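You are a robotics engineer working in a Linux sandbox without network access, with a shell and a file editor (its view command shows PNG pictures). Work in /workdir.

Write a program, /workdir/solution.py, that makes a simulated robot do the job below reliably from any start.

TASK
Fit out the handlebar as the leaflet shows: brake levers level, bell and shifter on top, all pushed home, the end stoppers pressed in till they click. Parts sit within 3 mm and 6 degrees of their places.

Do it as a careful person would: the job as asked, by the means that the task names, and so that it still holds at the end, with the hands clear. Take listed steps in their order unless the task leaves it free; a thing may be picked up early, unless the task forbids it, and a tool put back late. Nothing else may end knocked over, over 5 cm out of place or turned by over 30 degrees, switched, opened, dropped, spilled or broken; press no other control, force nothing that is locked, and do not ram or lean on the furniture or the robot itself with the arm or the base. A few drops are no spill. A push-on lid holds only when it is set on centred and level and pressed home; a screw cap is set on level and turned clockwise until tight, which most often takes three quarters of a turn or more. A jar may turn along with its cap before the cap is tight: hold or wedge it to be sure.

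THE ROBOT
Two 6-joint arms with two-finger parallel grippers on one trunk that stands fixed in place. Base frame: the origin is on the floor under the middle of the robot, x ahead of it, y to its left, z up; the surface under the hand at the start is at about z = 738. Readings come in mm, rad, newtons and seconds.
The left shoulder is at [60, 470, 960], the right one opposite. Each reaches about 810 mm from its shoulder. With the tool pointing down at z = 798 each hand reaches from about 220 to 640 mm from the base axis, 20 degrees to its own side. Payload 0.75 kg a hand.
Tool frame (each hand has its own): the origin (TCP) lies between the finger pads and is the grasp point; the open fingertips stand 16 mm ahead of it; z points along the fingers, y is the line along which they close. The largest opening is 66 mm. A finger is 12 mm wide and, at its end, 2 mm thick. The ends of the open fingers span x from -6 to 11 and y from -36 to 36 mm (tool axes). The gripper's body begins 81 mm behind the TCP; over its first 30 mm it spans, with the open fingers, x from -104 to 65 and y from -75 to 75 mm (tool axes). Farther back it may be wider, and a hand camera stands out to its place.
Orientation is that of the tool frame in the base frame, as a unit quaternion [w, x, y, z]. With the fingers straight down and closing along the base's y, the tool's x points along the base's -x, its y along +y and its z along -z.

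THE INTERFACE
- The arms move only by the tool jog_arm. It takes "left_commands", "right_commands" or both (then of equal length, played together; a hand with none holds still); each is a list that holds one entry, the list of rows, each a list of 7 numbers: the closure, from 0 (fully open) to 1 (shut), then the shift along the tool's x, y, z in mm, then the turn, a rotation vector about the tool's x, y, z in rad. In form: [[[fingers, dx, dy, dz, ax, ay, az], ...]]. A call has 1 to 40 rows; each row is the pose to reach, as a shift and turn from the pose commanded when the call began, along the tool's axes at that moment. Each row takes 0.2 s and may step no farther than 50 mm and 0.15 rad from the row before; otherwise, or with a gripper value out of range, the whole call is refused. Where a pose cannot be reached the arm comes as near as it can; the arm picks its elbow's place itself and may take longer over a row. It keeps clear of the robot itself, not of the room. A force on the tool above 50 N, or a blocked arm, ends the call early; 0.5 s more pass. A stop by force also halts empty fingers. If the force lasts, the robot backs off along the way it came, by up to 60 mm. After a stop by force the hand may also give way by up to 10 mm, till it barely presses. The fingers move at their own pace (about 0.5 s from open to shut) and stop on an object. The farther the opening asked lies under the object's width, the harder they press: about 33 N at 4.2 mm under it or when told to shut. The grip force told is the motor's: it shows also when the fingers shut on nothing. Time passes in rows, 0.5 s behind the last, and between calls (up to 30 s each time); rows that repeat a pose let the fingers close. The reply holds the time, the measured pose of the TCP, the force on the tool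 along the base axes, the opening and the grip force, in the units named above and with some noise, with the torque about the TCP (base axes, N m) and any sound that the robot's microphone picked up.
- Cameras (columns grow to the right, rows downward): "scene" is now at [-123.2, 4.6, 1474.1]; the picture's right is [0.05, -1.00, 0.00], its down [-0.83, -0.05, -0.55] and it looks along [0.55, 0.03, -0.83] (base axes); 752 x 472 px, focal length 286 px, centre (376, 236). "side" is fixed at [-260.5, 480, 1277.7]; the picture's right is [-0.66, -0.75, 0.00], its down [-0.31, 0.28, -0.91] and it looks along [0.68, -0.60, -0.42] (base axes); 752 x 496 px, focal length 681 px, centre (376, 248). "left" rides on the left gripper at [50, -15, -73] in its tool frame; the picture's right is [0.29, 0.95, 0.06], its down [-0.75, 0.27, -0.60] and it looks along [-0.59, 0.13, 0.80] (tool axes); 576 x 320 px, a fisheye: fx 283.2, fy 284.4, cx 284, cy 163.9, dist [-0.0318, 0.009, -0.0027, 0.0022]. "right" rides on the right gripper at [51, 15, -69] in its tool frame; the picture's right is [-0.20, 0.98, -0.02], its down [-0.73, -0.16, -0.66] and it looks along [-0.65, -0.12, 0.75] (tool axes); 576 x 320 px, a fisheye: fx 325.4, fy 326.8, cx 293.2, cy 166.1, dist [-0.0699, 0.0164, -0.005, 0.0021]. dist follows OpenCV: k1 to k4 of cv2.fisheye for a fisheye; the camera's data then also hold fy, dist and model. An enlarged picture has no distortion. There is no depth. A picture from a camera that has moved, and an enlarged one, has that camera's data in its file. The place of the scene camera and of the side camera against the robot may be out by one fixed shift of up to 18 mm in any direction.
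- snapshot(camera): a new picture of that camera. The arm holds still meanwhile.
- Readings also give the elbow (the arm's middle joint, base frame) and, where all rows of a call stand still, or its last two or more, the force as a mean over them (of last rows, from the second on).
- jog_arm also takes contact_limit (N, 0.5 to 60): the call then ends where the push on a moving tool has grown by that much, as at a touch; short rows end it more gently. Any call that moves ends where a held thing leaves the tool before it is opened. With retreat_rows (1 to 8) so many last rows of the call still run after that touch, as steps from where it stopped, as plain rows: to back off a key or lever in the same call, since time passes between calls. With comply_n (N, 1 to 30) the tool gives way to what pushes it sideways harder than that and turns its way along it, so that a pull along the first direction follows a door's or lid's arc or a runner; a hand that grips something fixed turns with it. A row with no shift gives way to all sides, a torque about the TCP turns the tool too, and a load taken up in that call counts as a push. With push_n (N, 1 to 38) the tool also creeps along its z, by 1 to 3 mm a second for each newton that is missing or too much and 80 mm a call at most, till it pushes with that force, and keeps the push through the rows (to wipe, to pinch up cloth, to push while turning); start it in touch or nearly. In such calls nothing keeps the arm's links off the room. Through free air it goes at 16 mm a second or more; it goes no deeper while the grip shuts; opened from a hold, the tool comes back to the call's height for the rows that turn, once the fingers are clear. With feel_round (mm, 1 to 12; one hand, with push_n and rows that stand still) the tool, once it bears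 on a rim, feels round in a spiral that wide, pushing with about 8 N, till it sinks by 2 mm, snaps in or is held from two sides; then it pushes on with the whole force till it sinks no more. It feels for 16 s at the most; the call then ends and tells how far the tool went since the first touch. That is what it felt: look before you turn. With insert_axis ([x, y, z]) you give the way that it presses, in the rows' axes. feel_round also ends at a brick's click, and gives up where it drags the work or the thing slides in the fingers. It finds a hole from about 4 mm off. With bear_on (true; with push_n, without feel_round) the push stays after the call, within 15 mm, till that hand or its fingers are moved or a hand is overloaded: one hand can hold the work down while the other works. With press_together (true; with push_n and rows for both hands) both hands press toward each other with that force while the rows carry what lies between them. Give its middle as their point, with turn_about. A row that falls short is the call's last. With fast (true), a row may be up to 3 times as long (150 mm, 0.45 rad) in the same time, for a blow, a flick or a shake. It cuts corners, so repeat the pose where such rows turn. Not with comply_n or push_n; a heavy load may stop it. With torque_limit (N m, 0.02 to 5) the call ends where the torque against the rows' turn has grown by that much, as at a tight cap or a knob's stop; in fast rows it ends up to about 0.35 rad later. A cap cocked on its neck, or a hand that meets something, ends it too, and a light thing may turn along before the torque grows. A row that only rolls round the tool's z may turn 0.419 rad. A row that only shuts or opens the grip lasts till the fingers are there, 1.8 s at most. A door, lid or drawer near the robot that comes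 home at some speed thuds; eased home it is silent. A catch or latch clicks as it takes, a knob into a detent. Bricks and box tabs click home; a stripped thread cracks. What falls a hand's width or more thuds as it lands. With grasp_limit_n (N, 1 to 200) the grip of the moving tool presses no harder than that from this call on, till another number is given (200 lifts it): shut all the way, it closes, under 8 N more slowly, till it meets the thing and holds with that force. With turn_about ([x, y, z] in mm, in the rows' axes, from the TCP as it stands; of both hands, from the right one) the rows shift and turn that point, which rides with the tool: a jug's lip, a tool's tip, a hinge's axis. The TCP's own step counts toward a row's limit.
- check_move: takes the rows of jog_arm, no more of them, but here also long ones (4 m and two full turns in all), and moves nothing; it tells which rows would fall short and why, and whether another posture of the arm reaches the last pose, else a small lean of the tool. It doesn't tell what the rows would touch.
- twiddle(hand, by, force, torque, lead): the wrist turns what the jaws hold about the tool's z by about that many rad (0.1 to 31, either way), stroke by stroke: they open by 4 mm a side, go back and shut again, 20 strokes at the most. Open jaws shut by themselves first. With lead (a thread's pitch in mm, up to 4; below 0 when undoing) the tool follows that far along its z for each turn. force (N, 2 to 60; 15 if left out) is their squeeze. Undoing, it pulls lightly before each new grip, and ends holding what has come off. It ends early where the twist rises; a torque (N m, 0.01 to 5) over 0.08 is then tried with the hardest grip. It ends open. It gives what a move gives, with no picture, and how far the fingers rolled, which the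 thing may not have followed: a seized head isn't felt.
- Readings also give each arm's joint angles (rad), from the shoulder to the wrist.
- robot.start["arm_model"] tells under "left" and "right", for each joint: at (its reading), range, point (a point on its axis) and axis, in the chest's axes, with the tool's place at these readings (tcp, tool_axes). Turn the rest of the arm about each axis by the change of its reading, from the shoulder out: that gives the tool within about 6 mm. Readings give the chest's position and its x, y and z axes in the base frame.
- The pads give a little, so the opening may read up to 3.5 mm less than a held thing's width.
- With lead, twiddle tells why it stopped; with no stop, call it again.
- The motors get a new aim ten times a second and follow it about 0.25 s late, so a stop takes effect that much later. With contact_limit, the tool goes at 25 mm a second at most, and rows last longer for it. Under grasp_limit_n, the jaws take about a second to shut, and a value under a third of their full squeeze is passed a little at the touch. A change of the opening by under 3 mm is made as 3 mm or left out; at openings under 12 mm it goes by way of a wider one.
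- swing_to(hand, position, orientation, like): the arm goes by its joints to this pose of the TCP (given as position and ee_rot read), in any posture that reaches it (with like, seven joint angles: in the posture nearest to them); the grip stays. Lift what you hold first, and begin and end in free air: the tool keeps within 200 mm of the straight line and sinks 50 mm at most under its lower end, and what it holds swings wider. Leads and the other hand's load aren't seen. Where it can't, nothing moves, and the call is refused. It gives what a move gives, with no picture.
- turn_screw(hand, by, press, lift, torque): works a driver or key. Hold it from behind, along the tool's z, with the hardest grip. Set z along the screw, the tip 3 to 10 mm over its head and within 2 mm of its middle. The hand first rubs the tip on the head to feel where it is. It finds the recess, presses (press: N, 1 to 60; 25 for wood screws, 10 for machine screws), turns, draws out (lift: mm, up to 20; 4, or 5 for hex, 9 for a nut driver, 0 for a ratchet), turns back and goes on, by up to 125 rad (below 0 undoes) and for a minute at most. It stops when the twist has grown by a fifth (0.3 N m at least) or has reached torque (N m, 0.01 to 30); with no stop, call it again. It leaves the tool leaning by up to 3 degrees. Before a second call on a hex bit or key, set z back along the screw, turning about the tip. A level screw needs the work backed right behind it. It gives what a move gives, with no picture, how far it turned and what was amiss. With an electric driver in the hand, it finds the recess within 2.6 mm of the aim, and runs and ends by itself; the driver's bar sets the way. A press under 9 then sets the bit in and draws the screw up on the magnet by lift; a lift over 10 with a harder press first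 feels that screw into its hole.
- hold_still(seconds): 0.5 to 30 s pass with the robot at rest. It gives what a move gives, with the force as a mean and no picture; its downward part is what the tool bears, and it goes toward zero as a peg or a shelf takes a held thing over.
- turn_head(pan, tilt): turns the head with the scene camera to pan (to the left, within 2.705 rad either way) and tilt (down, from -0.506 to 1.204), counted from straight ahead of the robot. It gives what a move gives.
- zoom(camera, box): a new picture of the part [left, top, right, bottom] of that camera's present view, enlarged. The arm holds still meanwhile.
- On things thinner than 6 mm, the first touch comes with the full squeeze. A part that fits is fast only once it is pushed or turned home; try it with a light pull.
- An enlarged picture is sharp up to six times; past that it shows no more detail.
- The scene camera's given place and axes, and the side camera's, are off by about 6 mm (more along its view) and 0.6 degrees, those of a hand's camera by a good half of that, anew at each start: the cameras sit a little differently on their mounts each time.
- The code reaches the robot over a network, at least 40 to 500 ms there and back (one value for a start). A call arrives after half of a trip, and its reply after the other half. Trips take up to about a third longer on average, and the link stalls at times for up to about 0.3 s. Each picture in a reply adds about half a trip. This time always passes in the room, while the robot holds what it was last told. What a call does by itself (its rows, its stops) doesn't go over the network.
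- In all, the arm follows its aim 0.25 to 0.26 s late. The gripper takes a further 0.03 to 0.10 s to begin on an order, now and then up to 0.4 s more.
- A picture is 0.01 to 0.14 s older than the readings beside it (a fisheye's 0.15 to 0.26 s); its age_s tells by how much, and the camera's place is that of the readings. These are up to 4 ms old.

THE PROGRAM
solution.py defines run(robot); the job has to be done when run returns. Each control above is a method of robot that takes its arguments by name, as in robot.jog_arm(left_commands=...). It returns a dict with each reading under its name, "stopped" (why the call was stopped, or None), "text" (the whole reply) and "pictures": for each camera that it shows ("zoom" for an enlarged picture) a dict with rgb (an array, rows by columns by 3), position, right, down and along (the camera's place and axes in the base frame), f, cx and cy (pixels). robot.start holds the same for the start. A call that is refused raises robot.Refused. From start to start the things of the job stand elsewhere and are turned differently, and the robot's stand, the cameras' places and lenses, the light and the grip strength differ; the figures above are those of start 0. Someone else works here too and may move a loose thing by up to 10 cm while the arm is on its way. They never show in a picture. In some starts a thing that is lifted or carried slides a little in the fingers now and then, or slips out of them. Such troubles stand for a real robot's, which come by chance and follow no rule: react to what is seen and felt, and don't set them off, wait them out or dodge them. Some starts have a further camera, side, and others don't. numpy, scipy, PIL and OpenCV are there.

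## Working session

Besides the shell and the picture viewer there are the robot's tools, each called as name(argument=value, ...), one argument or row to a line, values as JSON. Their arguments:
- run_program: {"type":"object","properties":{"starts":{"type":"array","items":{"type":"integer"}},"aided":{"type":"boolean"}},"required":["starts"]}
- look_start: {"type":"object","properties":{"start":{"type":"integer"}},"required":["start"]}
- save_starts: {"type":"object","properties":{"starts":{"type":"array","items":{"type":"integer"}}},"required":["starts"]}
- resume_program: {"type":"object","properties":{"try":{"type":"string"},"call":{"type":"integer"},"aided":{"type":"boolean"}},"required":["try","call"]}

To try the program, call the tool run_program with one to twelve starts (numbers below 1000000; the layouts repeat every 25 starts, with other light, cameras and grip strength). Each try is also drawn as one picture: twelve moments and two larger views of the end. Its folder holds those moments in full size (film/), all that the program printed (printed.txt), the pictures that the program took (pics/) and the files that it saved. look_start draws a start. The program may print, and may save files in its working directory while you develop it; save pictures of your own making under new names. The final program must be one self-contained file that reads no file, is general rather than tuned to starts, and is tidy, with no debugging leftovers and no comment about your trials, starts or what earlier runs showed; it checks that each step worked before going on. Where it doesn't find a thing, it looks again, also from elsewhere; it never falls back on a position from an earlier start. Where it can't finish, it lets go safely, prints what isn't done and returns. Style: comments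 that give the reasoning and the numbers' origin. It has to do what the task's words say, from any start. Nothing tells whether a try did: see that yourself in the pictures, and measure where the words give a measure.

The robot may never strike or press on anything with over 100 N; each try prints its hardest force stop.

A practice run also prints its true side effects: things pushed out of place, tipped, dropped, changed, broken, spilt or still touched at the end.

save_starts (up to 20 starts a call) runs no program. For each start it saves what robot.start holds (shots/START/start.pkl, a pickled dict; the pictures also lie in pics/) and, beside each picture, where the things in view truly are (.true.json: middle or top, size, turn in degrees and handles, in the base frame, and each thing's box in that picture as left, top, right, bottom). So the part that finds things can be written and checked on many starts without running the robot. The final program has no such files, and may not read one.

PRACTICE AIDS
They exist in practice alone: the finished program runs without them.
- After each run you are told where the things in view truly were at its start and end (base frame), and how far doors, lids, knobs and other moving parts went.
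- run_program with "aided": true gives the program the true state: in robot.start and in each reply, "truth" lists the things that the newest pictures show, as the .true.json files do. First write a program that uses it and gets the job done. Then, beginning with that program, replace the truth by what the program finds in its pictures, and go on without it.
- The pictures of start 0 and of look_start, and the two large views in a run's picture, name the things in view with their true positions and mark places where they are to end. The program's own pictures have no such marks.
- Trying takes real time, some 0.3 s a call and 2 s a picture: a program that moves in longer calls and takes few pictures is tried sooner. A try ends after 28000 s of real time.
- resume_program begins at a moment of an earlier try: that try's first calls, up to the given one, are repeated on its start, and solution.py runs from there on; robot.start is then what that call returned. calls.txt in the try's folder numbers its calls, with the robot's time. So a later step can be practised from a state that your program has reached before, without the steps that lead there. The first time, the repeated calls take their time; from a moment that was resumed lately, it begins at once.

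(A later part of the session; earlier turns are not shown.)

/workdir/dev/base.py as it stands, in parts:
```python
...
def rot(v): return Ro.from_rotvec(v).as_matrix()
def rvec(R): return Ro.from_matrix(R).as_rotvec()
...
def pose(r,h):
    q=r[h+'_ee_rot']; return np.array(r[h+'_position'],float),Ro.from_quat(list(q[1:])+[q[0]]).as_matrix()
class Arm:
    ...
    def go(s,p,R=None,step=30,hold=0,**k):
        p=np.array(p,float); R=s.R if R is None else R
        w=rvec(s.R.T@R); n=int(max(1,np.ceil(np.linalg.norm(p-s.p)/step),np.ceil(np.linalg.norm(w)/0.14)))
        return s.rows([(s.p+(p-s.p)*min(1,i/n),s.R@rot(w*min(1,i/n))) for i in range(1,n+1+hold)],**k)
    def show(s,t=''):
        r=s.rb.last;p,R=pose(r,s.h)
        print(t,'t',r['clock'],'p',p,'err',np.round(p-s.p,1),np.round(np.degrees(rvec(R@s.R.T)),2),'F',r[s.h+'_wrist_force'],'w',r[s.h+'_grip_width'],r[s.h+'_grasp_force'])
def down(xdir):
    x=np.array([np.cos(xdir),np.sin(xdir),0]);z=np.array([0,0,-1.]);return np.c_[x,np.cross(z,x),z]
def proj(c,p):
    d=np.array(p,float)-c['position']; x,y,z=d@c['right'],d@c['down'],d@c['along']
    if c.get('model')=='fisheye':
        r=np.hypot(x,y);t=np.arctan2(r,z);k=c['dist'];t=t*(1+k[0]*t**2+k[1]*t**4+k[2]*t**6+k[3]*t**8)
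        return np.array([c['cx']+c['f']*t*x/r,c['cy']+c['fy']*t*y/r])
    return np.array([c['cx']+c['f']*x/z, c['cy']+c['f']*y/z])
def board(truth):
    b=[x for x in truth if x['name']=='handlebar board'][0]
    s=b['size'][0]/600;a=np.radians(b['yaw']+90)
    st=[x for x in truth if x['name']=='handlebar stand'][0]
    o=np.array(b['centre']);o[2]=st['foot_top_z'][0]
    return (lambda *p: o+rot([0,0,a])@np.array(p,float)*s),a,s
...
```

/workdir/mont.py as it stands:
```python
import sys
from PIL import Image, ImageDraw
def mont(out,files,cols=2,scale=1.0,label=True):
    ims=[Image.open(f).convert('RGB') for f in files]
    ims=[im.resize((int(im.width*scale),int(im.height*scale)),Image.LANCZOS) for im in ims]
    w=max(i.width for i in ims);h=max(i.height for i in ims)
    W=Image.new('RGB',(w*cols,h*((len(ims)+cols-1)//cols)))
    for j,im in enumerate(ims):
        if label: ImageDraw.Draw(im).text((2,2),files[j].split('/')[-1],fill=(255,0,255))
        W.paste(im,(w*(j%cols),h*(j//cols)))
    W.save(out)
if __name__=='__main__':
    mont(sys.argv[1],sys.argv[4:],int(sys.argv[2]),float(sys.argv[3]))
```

```bash
cd /workdir; ls runs/005_start9 ; head -56 runs/005_start9/printed.txt | cut -c1-130 | sed 's/times; it has an f, cx and cy of its own//'; python3 mont.py v/a.png 3 0.85 $(ls runs/005_start9/pics/*.png | sed -n 5,18p)
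```

```text
calls.txt
film
film.png
log.pkl
pics
printed.txt
solution.py
2 /workdir/runs/005_start9
 t 2.8 p [528.6 291.7 963.1] err [-2.6 -0.6  1.1] [-0.26  0.4   0.46] F [-15.3, 5.2, -3.6] w 65.9 0.0
 t 5.8 p [ 565.6 -235.   963.5] err [-2.6  1.8  1.5] [ 0.4   0.26 -0.27] F [-21.4, -9.0, -5.6] w 65.9 0.0
2.51  (472, 752, 3) 910.2 465.7 153.8 [ 0.6961 -0.0694 -0.7145]
4.72  (472, 752, 3) 1713.9 545.0 81.2 [ 0.6961 -0.0694 -0.7145]
3.76  (472, 752, 3) 1365.3 533.5 298.0 [ 0.6961 -0.0694 -0.7145]
 t 7.9 p [533.2 277.9 894.6] err [1.  0.8 6. ] [-0.4  -0.1  -0.11] F [3.4, -0.2, 4.0] w 65.9 0.1
[ 0.1573 -0.5861 -0.7949]
0.46  (576, 576, 3) 134.3 287.8 287.8 [ 0.1574 -0.5862 -0.7948]
1.68  (576, 576, 3) 493.8 291.5 381.9 [ 0.1575 -0.5862 -0.7948]
2.49  (576, 576, 3) 731.3 292.5 426.3 [ 0.1575 -0.5862 -0.7948]
 t 10.0 p [ 568.3 -222.2  895.1] err [ 1.2 -0.7  6.5] [ 0.57 -0.06  0.13] F [2.4, 0.8, 4.9] w 65.9 0.0
[ 0.1402  0.5956 -0.7909]
0.43  (576, 576, 3) 134.3 287.8 287.8 [ 0.1403  0.5957 -0.7908]
1.67  (576, 576, 3) 527.8 301.4 384.7 [ 0.1403  0.5957 -0.7908]
2.48  (576, 576, 3) 782.3 305.3 430.2 [ 0.1403  0.5957 -0.7908]
0 1 t 11.5 p [533.1 277.9 892.3] err [-0.1  0.8  3.7] [-0.25  0.07 -0.11] F [-6.7, 3.3, 1.5] w 65.9 0.2
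0 2 t 12.3 p [532.8 277.8 890. ] err [-1.4  0.7  1.4] [-0.17  0.32 -0.11] F [-12.6, 6.1, -0.4] w 65.9 0.0
0 3 t 13.1 p [533.5 277.5 889.8] err [-1.7  0.4  1.2] [-0.17  0.32 -0.11] F [-15.2, 5.9, -0.8] w 65.9 0.0
0 4 t 14.0 p [534.4 277.3 889.4] err [-1.8  0.2  0.8] [-0.17  0.32 -0.11] F [-14.4, 6.5, -1.4] w 65.9 0.1
0 6 t 14.8 p [536.4 276.3 889.6] err [-1.8 -0.8  1. ] [-0.33  0.15 -0.11] F [-14.8, 6.5, -1.2] w 65.9 0.0
0 8 t 15.6 p [538.2 275.5 890. ] err [-2.  -1.6  1.4] [-0.17  0.32 -0.11] F [-15.5, 6.2, -1.4] w 65.9 0.0
0 7 t 16.4 p [538.3 275.4 890. ] err [-0.9 -1.7  1.4] [-0.17  0.32 -0.11] F [-10.8, 4.8, -0.3] w 65.9 0.0
0 6 t 17.2 p [538.3 275.4 890. ] err [ 0.1 -1.7  1.4] [-0.17  0.32 -0.11] F [-1.5, -0.2, 2.6] w 65.9 0.2
0 5 t 18.0 p [538.  275.5 889.5] err [ 0.8 -1.6  0.9] [-0.17  0.32 -0.11] F [5.2, -1.8, 3.9] w 65.9 0.0
0 4 t 18.9 p [536.4 276.4 886.5] err [ 0.2 -0.7 -2.1] [-0.1   0.56 -0.11] F [7.0, -2.1, 3.2] w 65.9 0.0
0 2 t 19.7 p [534.2 277.1 883.1] err [-0.   0.  -5.5] [ 0.05  0.89 -0.11] F [9.4, -3.9, 2.0] w 65.9 0.0
0 0 t 20.5 p [531.5 277.7 879.5] err [-0.7  0.6 -9.1] [ 0.19  1.38 -0.11] F [12.3, -4.0, 1.5] w 65.9 0.0
1 1 t 21.3 p [531.4 277.8 879.3] err [-0.8 -0.3 -9.3] [ 0.19  1.38 -0.11] F [13.4, -3.5, 0.5] w 65.9 0.1
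1 2 t 22.1 p [531.1 277.9 879. ] err [-1.1 -1.2 -9.6] [ 0.19  1.38 -0.11] F [12.4, -4.6, 0.4] w 65.9 0.1
1 3 t 22.9 p [530.6 278.3 878.1] err [ -1.6  -1.8 -10.5] [ 0.35  1.55 -0.03] F [13.0, -5.6, 1.2] w 65.9 0.2
1 4 t 23.7 p [530.8 279.1 877.6] err [ -1.4  -2.  -11. ] [ 0.27  1.47 -0.03] F [14.4, -5.3, 0.7] w 65.9 0.1
1 6 t 24.6 p [529.6 281.3 875.7] err [ -2.6  -1.8 -12.9] [ 0.42  1.8  -0.03] F [15.0, -6.7, -1.4] w 65.9 0.1
1 8 t 25.4 p [530.  282.5 875.3] err [ -2.2  -2.6 -13.3] [ 0.42  1.8  -0.03] F [14.0, -6.4, -0.5] w 65.9 0.0
1 7 t 26.2 p [530.  282.5 875.3] err [ -2.2  -1.6 -13.3] [ 0.42  1.8  -0.03] F [14.8, -5.6, -0.4] w 65.9 0.2
1 6 t 27.0 p [529.7 282.6 874.8] err [ -2.5  -0.5 -13.8] [ 0.42  1.96 -0.03] F [9.6, -3.0, -2.2] w 65.9 0.0
1 5 t 27.8 p [529.7 282.6 874.8] err [ -2.5   0.5 -13.8] [ 0.42  1.96 -0.03] F [5.7, -1.1, -3.4] w 65.9 0.2
1 4 t 28.6 p [529.6 281.9 874.9] err [ -2.6   0.8 -13.7] [ 0.42  1.96 -0.11] F [3.6, -1.2, -2.6] w 65.9 0.1
1 2 t 29.5 p [529.8 280.1 875.8] err [ -2.4   1.  -12.8] [ 0.35  1.71 -0.11] F [-4.7, 2.5, -5.2] w 65.9 0.0
1 0 t 30.3 p [529.  278.2 875.8] err [ -3.2   1.1 -12.8] [ 0.35  1.71 -0.11] F [-3.4, 2.4, -3.5] w 65.9 0.0
2 1 t 31.1 p [529.3 278.1 876.6] err [ -2.9   1.  -13. ] [ 0.26  1.79 -0.11] F [-5.2, 2.6, -4.6] w 65.9 0.0
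2 2 t 31.9 p [529.2 278.1 876.6] err [ -3.   1. -14.] [ 0.35  1.71 -0.11] F [-2.3, 1.4, -4.8] w 65.9 0.0
2 3 t 32.8 p [528.8 278.3 876.6] err [ -3.4   1.2 -15. ] [ 0.34  1.88 -0.03] F [-2.5, 1.8, -4.5] w 65.9 0.0
2 4 t 33.6 p [529.1 278.  877.8] err [ -3.1   0.9 -14.8] [ 0.34  1.88 -0.03] F [-4.3, 1.5, -4.9] w 65.9 0.1
2 6 t 34.4 p [528.4 278.4 878. ] err [ -3.8   1.3 -16.6] [ 0.5   2.04 -0.11] F [-3.3, 1.3, -5.7] w 65.9 0.2
2 8 t 35.2 p [528.8 278.2 879.6] err [ -3.4   1.1 -17. ] [ 0.5   2.04 -0.11] F [-2.4, 0.9, -4.6] w 65.9 0.1
2 7 t 36.0 p [528.9 278.2 879.7] err [ -3.3   1.1 -15.9] [ 0.5   2.04 -0.11] F [-1.0, 0.8, -4.2] w 65.9 0.0
2 6 t 36.8 p [528.9 278.2 879.8] err [ -3.3   1.1 -14.8] [ 0.5   2.04 -0.11] F [-0.1, 0.4, -3.6] w 65.9 0.0
2 5 t 37.7 p [529.1 278.1 879.7] err [ -3.1   1.  -13.9] [ 0.5   2.04 -0.11] F [1.9, -0.4, -2.9] w 65.9 0.0
2 4 t 38.5 p [529.5 277.9 879.8] err [ -2.7   0.8 -12.8] [ 0.34  1.88 -0.03] F [1.7, -1.1, -2.4] w 65.9 0.0
2 2 t 39.4 p [530.7 277.5 879.8] err [ -1.5   0.4 -10.8] [ 0.27  1.63 -0.11] F [7.6, -3.1, -0.5] w 65.9 0.1
2 0 t 40.2 p [531.4 276.9 880. ] err [-0.8 -0.2 -8.6] [ 0.28  1.31 -0.11] F [11.2, -3.6, 1.0] w 65.9 0.1
hold t 43.8 p [531.5 276.9 879.9] err [-0.7 -0.2 -8.7] [ 0.28  1.31 -0.11] F [11.9, -4.2, 0.6] w 65.9 0.1
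hold t 47.4 p [531.5 276.9 879.9] err [-0.7 -0.2 -8.7] [ 0.28  1.31 -0.11] F [12.1, -4.4, 1.2] w 65.9 0.1
 t 52.8 p [408.3 168.8 836.3] err [ 1.6 -2.3  6.9] [-0.48 -0.18 -0.11] F [2.5, -1.5, 5.1] w 65.9 0.1
1.22  (576, 576, 3) 359.6 291.1 213.1 [ 0.1589 -0.5867 -0.7941]
```

View /workdir/v/a.png

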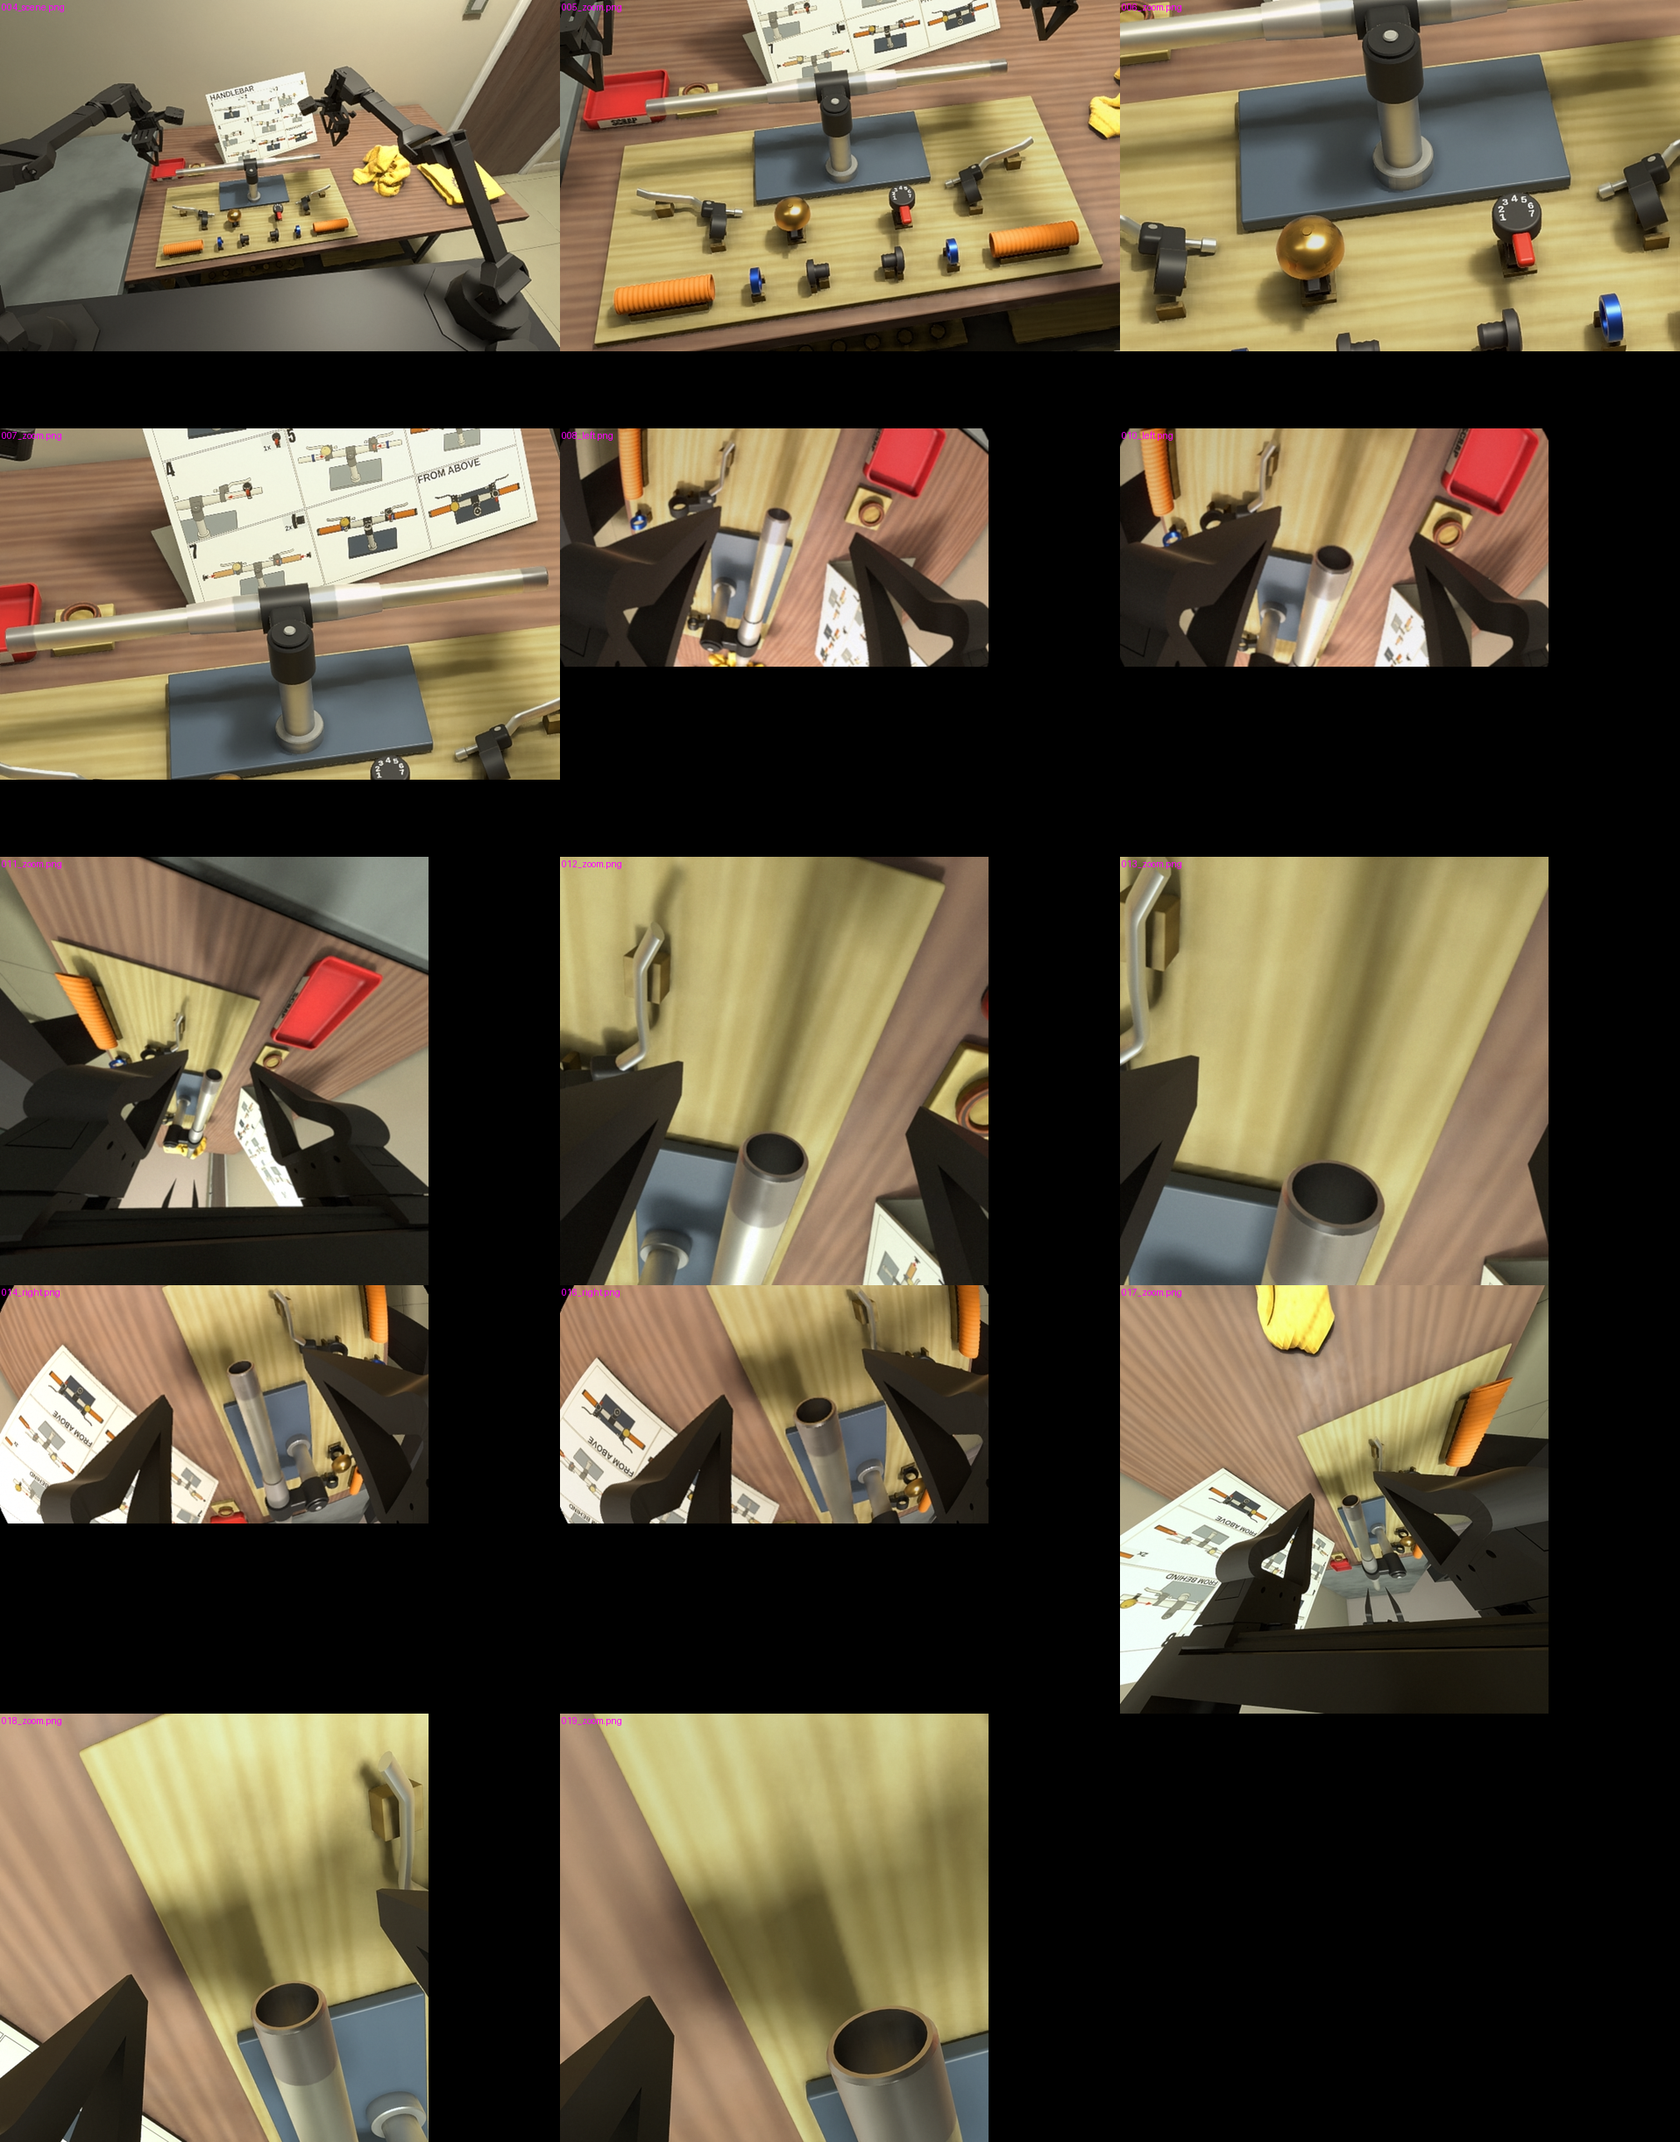

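```bash
cd /workdir; python3 mont.py v/a.png 4 0.8 $(ls runs/005_start9/pics/*zoom.png | sed -n '10,17p'); cat > dev/kin.py <<'E'
class Kin:
    def __init__(s,m):
        k=[0,1,3,4,5,6]; s.at=np.array(m['at'])[k]; s.pt=np.array(m['point'])[k]+[0,0,960]; s.ax=np.array(m['axis'])[k]; s.ax/=np.linalg.norm(s.ax,axis=1)[:,None]
        s.p=np.array(m['tcp'])+[0,0,960]; s.R=Ro.from_matrix(np.array(m['tool_axes']).T).as_matrix()
    def fk(s,q):
        R=np.eye(3);t=np.zeros(3);A=[];P=[]
        for i in range(6):
            A.append(R@s.ax[i]);P.append(R@s.pt[i]+t)
            Ri=rot(s.ax[i]*(q[i]-s.at[i])); t=t+R@(s.pt[i]-Ri@s.pt[i]);R=R@Ri
        p=R@s.p+t;A=np.array(A)
        return p,R@s.R,np.r_[np.cross(A,p-np.array(P)).T,A.T]
    def ik(s,p,R,q):
        q=np.array(q,float)
        for i in range(30):
            a,b,J=s.fk(q); e=np.r_[p-a,rvec(R@b.T)]; d=np.linalg.solve(J,e); q+=d*min(1,0.4/(np.abs(d).max()+1e-12))
            if np.abs(d).max()<1e-7:break
        return q
def joints(r,h): return np.array(r[h+'_joint angles'])[[0,1,3,4,5,6]]
E
cat > /tmp/a.py <<'E'
exec(open('dev/base.py').read());exec(open('dev/kin.py').read())
np.set_printoptions(suppress=True,linewidth=200)
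L=pickle.load(open('runs/005_start9/log.pkl','rb'))
K={h:Kin(L[0][2]['arm_model'][h]) for h in('left','right')}
E=[];T=[]
for n,k,r,t in L:
    if 'cmd' in r:
        h,p,R=r['cmd'];q=joints(r,h);a,b,J=K[h].fk(q);pm,Rm=pose(r,h)
        qc=K[h].ik(p,R,q); qm=K[h].ik(pm,Rm,q)
        tau=J.T@np.r_[np.array(r[h+'_wrist_force'])/1000,r[h+'_wrist_torque']]
        if h=='left':
            print(h[0],np.round(q*1000).astype(int),'c-q',np.round((qc-q)*1000).astype(int),'tau',np.round(tau,2),'fk',np.round(a-pm,1))
        E.append(qc-qm);T.append(tau)
E=np.array(E);T=np.array(T)
for i in range(6):print(np.polyfit(E[:,i],T[:,i],1),np.corrcoef(E[:,i],T[:,i])[0,1])
E
python3 /tmp/a.py
```

```text
l [  361   531  1126     5  1491 -1134] c-q [ 0  6 -7 -6 -5 -7] tau [0.26 1.55 4.51 0.11 3.01 0.03] fk [-0.3  0.4 -0.1]
l [  384   607  1225     5  1304 -1122] c-q [  4   8   9  -6 -11   8] tau [-0.54 -1.99 -1.8  -0.21 -0.39 -0.02] fk [ 0.2 -0.3  0.6]
l [  384   613  1225     5  1302 -1121] c-q [ 3  5  3 -6 -6  7] tau [-0.24 -0.22  1.69 -0.14  1.53 -0.03] fk [ 0.3 -0.3 -0.1]
l [  384   616  1225     5  1302 -1121] c-q [ 3  6 -3 -6 -4  6] tau [-0.43  1.16  4.01 -0.21  2.77 -0.03] fk [ 0.4 -0.1  0.6]
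l [  384   620  1222     5  1302 -1121] c-q [ 2  5 -6 -6 -1  5] tau [ 0.13  1.27  4.5   0.02  2.96 -0.  ] fk [ 0.3 -0.  -0.3]
l [  384   621  1218     5  1304 -1121] c-q [ 1  8 -8 -6 -1  4] tau [-0.25  1.54  4.54 -0.18  2.88 -0.06] fk [-0.  -0.1  0.7]
l [  384   630  1203     5  1311 -1121] c-q [ 0  5 -5 -6 -2  3] tau [-0.22  1.48  4.56 -0.15  2.96 -0.01] fk [-0.1  0.1  0.2]
l [  384   639  1189     5  1318 -1121] c-q [-2  3 -4 -6 -4  2] tau [ 0.04  1.64  4.75 -0.04  3.07  0.01] fk [-0.1  0.2 -0.8]
l [  384   639  1187     5  1318 -1121] c-q [-1  0  4 -6 -6  2] tau [-0.19  0.89  3.24 -0.13  2.26 -0.01] fk [ 0.3  0.1 -0.2]
l [  384   639  1187     5  1318 -1121] c-q [ 0 -4 11 -6 -9  3] tau [ 0.43 -1.09 -0.23  0.13  0.43 -0.04] fk [ 0.3  0.1 -0.2]
l [  384   639  1189     5  1318 -1121] c-q [  0  -7  15  -6 -12   4] tau [-0.13 -2.1  -2.34 -0.08 -0.79 -0.02] fk [ 0.1  0.2 -0.3]
l [  384   639  1199     5  1312 -1121] c-q [  1 -10  11  -6  -9   4] tau [-0.28 -1.89 -2.66 -0.17 -1.16 -0.07] fk [ 0.2 -0.1 -0.1]
l [  384   639  1211     5  1307 -1121] c-q [  3 -17  11  -6  -9   6] tau [ 0.06 -1.52 -3.16 -0.   -1.74 -0.02] fk [ 0.2  0.1 -0.2]
l [  386   639  1223     5  1302 -1121] c-q [  2 -24  11  -6  -9   7] tau [-0.44 -1.5  -3.81 -0.22 -2.26 -0.04] fk [ 0.3 -0.5 -0. ]
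l [  386   639  1225     5  1302 -1121] c-q [  0 -25  12  -6 -10   6] tau [-0.89 -1.08 -3.78 -0.38 -2.45 -0.04] fk [-0.2 -0.4 -0.4]
l [  386   639  1225     5  1302 -1121] c-q [ -2 -27  14  -6 -11   4] tau [-0.2  -1.01 -3.64 -0.11 -2.38 -0.02] fk [ 0.1 -0.5 -0.1]
l [  386   639  1230     5  1300 -1121] c-q [ -3 -28  11  -6 -10   2] tau [ 0.14 -1.47 -4.1   0.04 -2.51 -0.01] fk [-0.3 -0.5 -0.6]
l [  384   639  1230     5  1300 -1121] c-q [ -3 -30  14  -6 -11   0] tau [-0.29 -1.37 -4.36 -0.09 -2.8   0.03] fk [-0.1 -0.4 -0.1]
l [  380   639  1237     5  1299 -1124] c-q [ -3 -32  12  -6 -12  -1] tau [ 0.29 -0.38 -4.07  0.12 -2.99  0.03] fk [ 0.1 -0.  -0.2]
l [  377   639  1239     5  1297 -1126] c-q [ -4 -35  14  -6 -12  -2] tau [ 0.4  -0.78 -4.05  0.17 -2.8  -0.01] fk [ 0.1  0.3 -0.3]
l [  377   639  1239     5  1297 -1126] c-q [ -2 -34  12  -6 -11   0] tau [-0.12 -0.83 -4.17 -0.04 -2.85 -0.02] fk [ 0.1  0.3 -0.3]
l [  377   639  1241     5  1297 -1126] c-q [  0 -32   8  -6 -10   1] tau [-0.36  0.44 -2.12 -0.19 -1.83 -0.03] fk [-0.1  0.4 -0.4]
l [  377   639  1241     5  1297 -1127] c-q [  2 -31   5  -6  -9   4] tau [-0.53  1.37 -0.57 -0.29 -1.03 -0.02] fk [-0.1  0.4 -0.4]
l [  379   639  1241     5  1297 -1126] c-q [  2 -30   3  -6  -8   5] tau [-0.05  1.07 -0.3  -0.09 -0.7  -0.06] fk [-0.4  0.1 -0.5]
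l [  382   639  1237     5  1299 -1124] c-q [  2 -27   2  -6  -8   7] tau [-0.22  2.8   2.7  -0.15  0.74 -0.06] fk [-0.4  0.3 -0.3]
l [  386   639  1236     5  1299 -1119] c-q [  2 -24  -2  -6  -6   5] tau [-0.41  2.03  2.07 -0.25  0.71 -0.06] fk [-0.1  0.2  0. ]
l [  386   639  1234     5  1299 -1119] c-q [  2 -25  -1  -6  -3   5] tau [-0.19  2.52  2.67 -0.14  0.83 -0.03] fk [ 0.1  0.  -0.2]
l [  386   639  1234     5  1300 -1119] c-q [  2 -26  -3  -6  -2   5] tau [-0.2   2.34  1.8  -0.11  0.19 -0.02] fk [ 0.   0.1 -0.2]
l [  386   639  1234     5  1302 -1119] c-q [  2 -27  -5  -6  -1   5] tau [-0.34  2.25  1.84 -0.17  0.28 -0.02] fk [ 0.   0.1 -0.2]
l [  386   639  1230     5  1306 -1119] c-q [  2 -28  -2  -6  -2   5] tau [0.1  2.52 2.34 0.03 0.54 0.02] fk [ 0.1  0.2 -0.3]
l [  386   639  1229     5  1311 -1119] c-q [  2 -30  -5  -6  -2   5] tau [ 0.03  2.87  2.31 -0.02  0.36 -0.01] fk [ 0.1  0.1 -0.2]
l [  386   639  1223     5  1318 -1119] c-q [  2 -32  -2  -6  -4   5] tau [ 0.08  2.26  1.75 -0.03  0.21 -0.04] fk [ 0.   0.2 -0. ]
l [  386   639  1222     5  1318 -1119] c-q [  2 -31   0  -6  -6   5] tau [-0.18  2.17  1.47 -0.1   0.16  0.  ] fk [0.2 0.1 0.2]
l [  386   639  1222     5  1318 -1119] c-q [  2 -30   2  -6  -9   5] tau [-0.09  2.01  1.24 -0.13  0.19 -0.08] fk [0.2 0.1 0.1]
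l [  386   639  1222     5  1316 -1119] c-q [  2 -29   4  -6 -10   5] tau [-0.12  1.6   0.55 -0.13 -0.12 -0.06] fk [0.3 0.  0.1]
l [  386   639  1222     5  1314 -1119] c-q [  2 -28   6  -6 -10   5] tau [ 0.23  1.32  0.36  0.04 -0.15 -0.04] fk [0.3 0.1 0. ]
l [  386   639  1222     5  1309 -1119] c-q [  2 -26   9  -6 -11   5] tau [ 0.04 -0.11 -1.91 -0.03 -1.35 -0.04] fk [ 0.   0.1 -0. ]
l [  387   639  1222     5  1304 -1119] c-q [  1 -24  12  -6 -11   5] tau [-0.45 -1.19 -3.37 -0.21 -2.08 -0.02] fk [ 0.1 -0.1 -0.2]
l [  363   576  1124     5  1485 -1140] c-q [ -2 -39  -5  -6   1  -1] tau [ 0.39  2.97  1.72  0.1  -0.2   0.03] fk [0.1 0.3 0.1]
l [ 667  365 1436    5 1372 -836] c-q [  4 -33  13  -6 -11   5] tau [-0.6  -0.54 -4.27 -0.2  -2.78 -0.04] fk [ 0.2 -0.2 -0.4]
l [ 709  459 1543    3 1133 -796] c-q [  3   7  14  -4 -15   6] tau [-0.15 -1.81 -1.29 -0.01  0.03 -0.01] fk [-0.1  0.3  0.1]
l [ 712  524 1587    3 1025 -794] c-q [  0   8  11  -4 -13   4] tau [-0.25 -2.46 -2.09 -0.03 -0.33  0.02] fk [-0.3  0.2 -0.4]
l [ 843  634 1257    2 1251 -661] c-q [ 3  8 -7 -2 -1  6] tau [-0.08  1.82  4.69  0.03  2.83 -0.04] fk [ 0.1 -0.3 -0.5]
l [ 845  646 1253    2 1236 -660] c-q [  1   8  11  -2 -12   5] tau [-0.31 -2.2  -1.55 -0.04 -0.1   0.  ] fk [-0.4 -0.5  0.4]
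l [ 983  616 1344    0 1216 -520] c-q [  5 -36  16   0 -14   6] tau [ 0.23 -0.04 -4.38  0.13 -3.26  0.01] fk [0.1 0.3 0.1]
l [ 986  616 1367    0 1168 -518] c-q [  2  -8  17   0 -18   5] tau [-0.28 -1.28 -2.81 -0.04 -1.45 -0.01] fk [-0.4 -0.2  0.2]
l [ 908  422 1670   -2 1079 -593] c-q [ -3 -33  16   2 -12  -4] tau [ 0.33 -0.12 -4.12  0.18 -2.61  0.02] fk [ 0.3  0.1 -0. ]
l [ 908  449 1714   -2  970 -595] c-q [ -3  11  12   1 -14  -2] tau [ 0.56 -2.03 -1.65  0.25 -0.15  0.05] fk [-0.3 -0.3 -0.3]
l [ 744  188 2025   -2  942 -761] c-q [ -7 -24  10   1   1  -3] tau [ 0.19 -0.14 -3.41 -0.04 -2.34 -0.06] fk [ 0.2 -0.3  0.5]
l [ 742  237 2070    0  824 -763] c-q [ -5  16   7  -1 -11  -1] tau [ 0.59 -1.66 -1.55  0.14 -0.09 -0.04] fk [-0.1 -0.4  0.2]
l [ 649  -49 1995    0 1220 -853] c-q [ -4 -20  -9  -1   6  -4] tau [ 0.37  1.69  1.07  0.1  -0.48 -0.05] fk [0.3 0.2 0.3]
[-62.69624093  -0.02517282] -0.5285363399604701
[-32.9743406   -0.32197624] -0.33568617540489215
[-319.52286866    1.28544937] -0.8728734170164337
[22.16977666  0.06614174] 0.377364958830811
[165.0540038    0.88490639] 0.4674904587448924
[-4.30821169 -0.00300188] -0.5209299321059724
```

View /workdir/v/a.png

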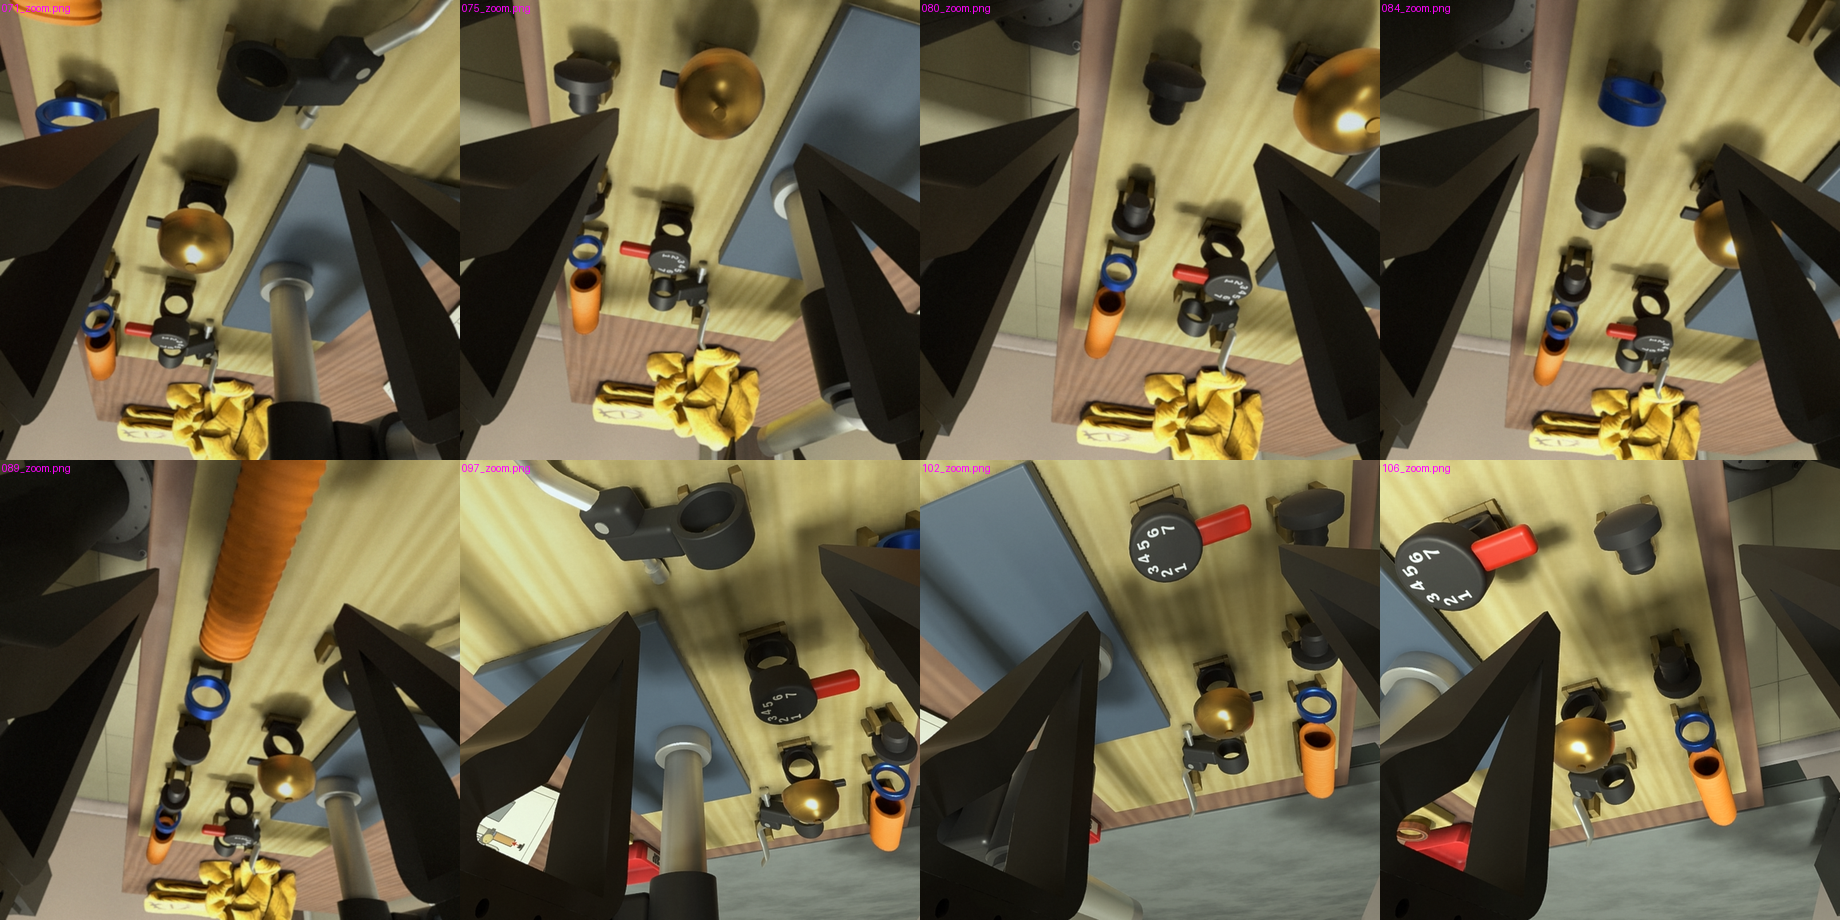

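```bash
cd /workdir; cat > dev/e2.py <<'E'
def main(rb):
    B,a,s=board(rb.start['truth'])
    L=Arm(rb,'left');R=Arm(rb,'right')
    def swing(A,p,Rm):
        q=Ro.from_matrix(Rm).as_quat()
        r=rb.swing_to(hand=A.h,position=list(map(float,p)),orientation=[float(q[3])]+list(map(float,q[:3])));A.p=np.array(p);A.R=Rm;r['cmd']=(A.h,A.p.copy(),A.R.copy());A.show('swing')
    for A,sg in((L,1),(R,-1)):
        swing(A,B(-50,sg*330,300),down(a+np.pi))
    print(rb.last['text'][:200])
    def z(cam,c,p,size):
        u,v=proj(c,p);w=c['f']*size/np.linalg.norm(p-c['position']);H,W=c['rgb'].shape[:2]
        if not(w/2<u<W-w/2 and w/2<v<H-w/2): return
        rb.zoom(camera=cam,box=[u-w/2,v-w/2,u+w/2,v+w/2])
    parts=[(-10,195,23,150),(-25,170,23,80),(-48,68,30,85),(-116,44,22,60),(-116,116,22,60),(-116,218,22,130),(100,190,122,60),(100,50,122,140)]
    parts=parts+[(x,-y,zz,w) for x,y,zz,w in parts]+[(70,0,70,260)]
    for cam in('scene','side'):
        c=rb.snapshot(camera=cam)['pictures'][cam]
        z(cam,c,B(0,0,50),450)
        for p in parts: z(cam,c,B(*p[:3]),max(p[3],c['rgb'].shape[0]/6/c['f']*950))
    for A,sg in((L,1),(R,-1)):
        for p,Rm in [(B(-20,sg*120,300),rot([0,0,a])@rot([0,0.6,0])@down(np.pi)),(B(-190,sg*120,190),rot([0,0,a])@rot([0,-0.25,0])@down(np.pi)),(B(-20,sg*330,190),rot([0,0,a])@rot([-sg*0.25,0,0])@down(sg*np.pi/2))]:
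            A.go(p,Rm,hold=2);A.show()
            c=rb.snapshot(camera=A.h)['pictures'][A.h]
            rb.zoom(camera=A.h,box=[48,0,528,320])
            for p in parts:
                if p[1]*sg>=0: z(A.h,c,B(*p[:3]),p[3])
        A.go(B(-60,sg*220,130),down(a+sg*np.pi/2))
        for g in (0,0.25,0.55,0.8,1):
            A.g=g;A.go(A.p,hold=5);A.show('g')
            rb.zoom(camera=A.h,box=[68,0,508,320])
        A.g=0.55
        for k in (sg*np.pi/2,np.pi):
            A.go(B(-60,sg*220,130),down(a+k),hold=5);A.show()
            for cam in('scene','side'):
                c=rb.snapshot(camera=cam)['pictures'][cam]
                z(cam,c,A.p+[0,0,30],150)
        A.g=0
        A.go(B(-50,sg*330,300),down(a+np.pi))
E
cat dev/base.py dev/e2.py > solution.py
```

```text
(no output)
```

run_program(
  starts=[9],
  aided=true,
)

```text
start 9: the program ran to its end; ended at 80 s after 143 calls; force stops 0; side effects: none; picture: runs/006_start9/film.png
truly, at the start (base frame, mm): grip collar middle [327.0, 131.0, 784.0], turned 4.0 degrees; handlebar grip middle [320.0, 234.0, 784.0], turned -176.0 degrees; grip collar middle [343.0, -105.0, 784.0], turned 4.0 degrees; handlebar grip middle [350.0, -209.0, 784.0], turned -176.0 degrees; brake lever middle [431.0, 219.0, 788.0], turned 8.0 degrees; bicycle bell middle [400.0, 86.0, 790.0], turned 4.0 degrees; bar end stopper middle [332.0, 57.0, 784.0], turned 4.0 degrees; brake lever middle [458.0, -178.0, 788.0], turned 0.0 degrees; thumb shifter middle [402.0, -52.0, 785.0], turned 4.0 degrees; bar end stopper middle [338.0, -32.0, 784.0], turned 4.0 degrees; handlebar board middle [453.0, 21.0, 762.0], turned -86.0 degrees; handlebar stand middle [527.0, 26.0, 833.0], turned -86.0 degrees
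truly, at the end (base frame, mm): grip collar middle [327.0, 131.0, 784.0], turned 4.0 degrees; handlebar grip middle [320.0, 234.0, 784.0], turned -176.0 degrees; grip collar middle [343.0, -105.0, 784.0], turned 4.0 degrees; handlebar grip middle [350.0, -209.0, 784.0], turned -176.0 degrees; brake lever middle [431.0, 219.0, 788.0], turned 8.0 degrees; bicycle bell middle [400.0, 86.0, 790.0], turned 4.0 degrees; bar end stopper middle [332.0, 57.0, 784.0], turned 4.0 degrees; brake lever middle [458.0, -178.0, 788.0], turned 0.0 degrees; thumb shifter middle [402.0, -52.0, 785.0], turned 4.0 degrees; bar end stopper middle [338.0, -32.0, 784.0], turned 4.0 degrees; yellow cycling jersey middle [586.0, -475.0, 781.0], its own corners (two of the hem, then the upper outer ends) [[615.0, -533.0, 748.0], [565.0, -486.0, 748.0], [590.0, -369.0, 748.0], [624.0, -448.0, 747.0]], the middle of its top edge [607.0, -458.0, 823.0], 17% lying open; folded yellow jersey middle [515.0, -734.0, 777.0], turned -85.0 degrees; scrap tray middle [681.0, 347.0, 759.0], turned -86.0 degrees; folded yellow jersey middle [524.0, -729.0, 757.0], turned -87.0 degrees; rusty bearing middle [673.0, 242.0, 770.0], turned 94.0 degrees
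6 0.13] F [11.8, -5.1, 4.6] w 65.9 0.0
swing t 2.9 p [ 427.9 -315.6 1049.9] err [  2.3   2.7 -14.1] [-0.88  2.26 -0.1 ] F [12.5, 5.4, 4.6] w 65.9 0.1
clock: 2.9
left_position: [380.9, 351.7, 1052.9]
left_ee_rot: [-0.015, -0.037, 0.999, 0.006]
left_wrist_force: [11.2, -4.8, 3.5]
left_wrist_torque: [0.12, 0.17, 0.01]
left_grip_width: 65.9
left_grasp_
 t 12.1 p [ 414.8  192.5 1057.6] err [-9.3 50.8 -6.4] [ 1.01 -7.6  -0.02] F [-18.8, 10.9, -8.5] w 65.9 0.0
 t 16.5 p [258.  183.  915.5] err [  6.9  53.4 -36.3] [ 2.16 -7.3   0.18] F [5.1, -10.8, -1.3] w 65.9 0.1
 t 21.7 p [409.6 406.2 946.7] err [ 0.4 50.8 -5.1] [ 0.58 -7.48  0.05] F [-9.6, -0.3, -3.2] w 65.9 0.0
g t 26.7 p [386.4 294.4 881. ] err [10.1 53.8 -9.6] [ 0.74 -7.27 -0.02] F [-8.3, 5.3, 1.2] w 65.9 0.1
g t 28.9 p [386.8 294.8 881.1] err [10.5 54.2 -9.5] [ 1.07 -7.43  0.06] F [-5.2, 3.8, 1.0] w 49.9 0.0
g t 31.1 p [387.3 294.5 881.1] err [11.  53.9 -9.5] [ 0.91 -7.6   0.06] F [-3.4, 3.1, 2.1] w 30.1 0.1
g t 33.2 p [387.1 294.2 881.1] err [10.8 53.6 -9.5] [ 0.83 -7.52  0.06] F [-6.8, 4.3, 0.2] w 13.0 0.0
g t 35.4 p [386.8 293.7 880.9] err [10.5 53.1 -9.7] [ 0.75 -7.43  0.14] F [-5.8, 3.8, -0.5] w 0.0 25.9
 t 37.6 p [387.5 294.  881.3] err [11.2 53.4 -9.3] [ 0.91 -7.43  0.22] F [-8.6, 5.7, -0.6] w 30.1 0.0
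 t 42.4 p [387.9 293.1 881.2] err [11.6 52.5 -9.4] [ 0.72 -7.55 -0.32] F [-1.3, 0.5, 1.9] w 30.1 0.1
 t 46.7 p [ 434.5 -197.5 1058. ] err [ -6.7 -95.   -6. ] [  0.42 -14.42   0.02] F [-16.4, -12.1, -8.3] w 65.9 0.0
 t 50.4 p [ 295.2 -207.6  899.7] err [ 27.  -93.  -52.1] [ -0.71 -13.72  -0.08] F [5.9, 8.8, -2.5] w 65.9 0.0
 t 55.1 p [ 473.8 -407.7  949.7] err [ 17.7 -91.5  -2.1] [  0.92 -14.24   0.04] F [-10.0, 1.1, -1.5] w 65.9 0.1
g t 60.2 p [ 443.2 -301.1  880. ] err [ 35.6 -94.  -10.6] [  0.65 -13.96   0.  ] F [-6.1, -4.0, 1.8] w 65.9 0.1
g t 62.4 p [ 443.2 -300.9  880. ] err [ 35.6 -93.8 -10.6] [  0.57 -14.04   0.  ] F [-6.3, -4.4, 1.6] w 49.9 0.0
g t 64.6 p [ 443.1 -300.6  880.1] err [ 35.5 -93.5 -10.5] [  0.57 -14.05  -0.08] F [-7.6, -4.9, 1.1] w 30.1 0.1
g t 66.8 p [ 443.3 -300.8  880.1] err [ 35.7 -93.7 -10.5] [  0.42 -14.22  -0.08] F [-5.0, -1.7, 2.8] w 13.0 0.1
g t 69.2 p [ 443.5 -300.9  880.2] err [ 35.9 -93.8 -10.4] [  0.42 -14.22  -0.08] F [-4.5, -4.1, 2.6] w 0.0 25.7
 t 72.2 p [ 443.4 -300.9  880.1] err [ 35.8 -93.8 -10.5] [  0.42 -14.22  -0.08] F [-0.7, -1.2, -0.6] w 30.1 0.0
 t 76.9 p [ 443.2 -299.1  879.9] err [ 35.6 -92.  -10.7] [  0.73 -14.22   0.27] F [-4.6, -2.5, 1.0] w 30.1 0.1
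```

```bash
cd /workdir; cat > dev/load.py <<'E'
def pics(path):
    L=pickle.load(open(path,'rb'));out=[];last=L[0][2]
    for i,(n,k,r,t) in enumerate(L):
        if 'left_position' in r:last=r
        if n=='zoom': out.append(dict(r['pictures']['zoom'],cam=k['camera'],i=i,state=last))
    return L,out
def sheet(ims,cols,out,scale=1,labels=None):
    import cv2
    ims=[cv2.resize(np.ascontiguousarray(i),None,fx=scale,fy=scale,interpolation=cv2.INTER_AREA if scale<1 else cv2.INTER_CUBIC) for i in ims]
    h=max(i.shape[0] for i in ims);w=max(i.shape[1] for i in ims);W=np.zeros((h*((len(ims)+cols-1)//cols),w*cols,3),np.uint8)
    for j,i in enumerate(ims):
        if labels: cv2.putText(i,str(labels[j]),(3,14),0,0.5,(255,0,255),1)
        W[h*(j//cols):h*(j//cols)+i.shape[0],w*(j%cols):w*(j%cols)+i.shape[1]]=i
    cv2.imwrite(out,W[...,::-1])
E
cat > /tmp/a.py <<'E'
exec(open('dev/base.py').read());exec(open('dev/load.py').read())
L,P=pics('runs/006_start9/log.pkl')
sheet([p['rgb'] for p in P],11,'v/a.png',0.24,[f"{j} {p['cam']}" for j,p in enumerate(P)])
E
python3 /tmp/a.py
```

```text
(no output)
```

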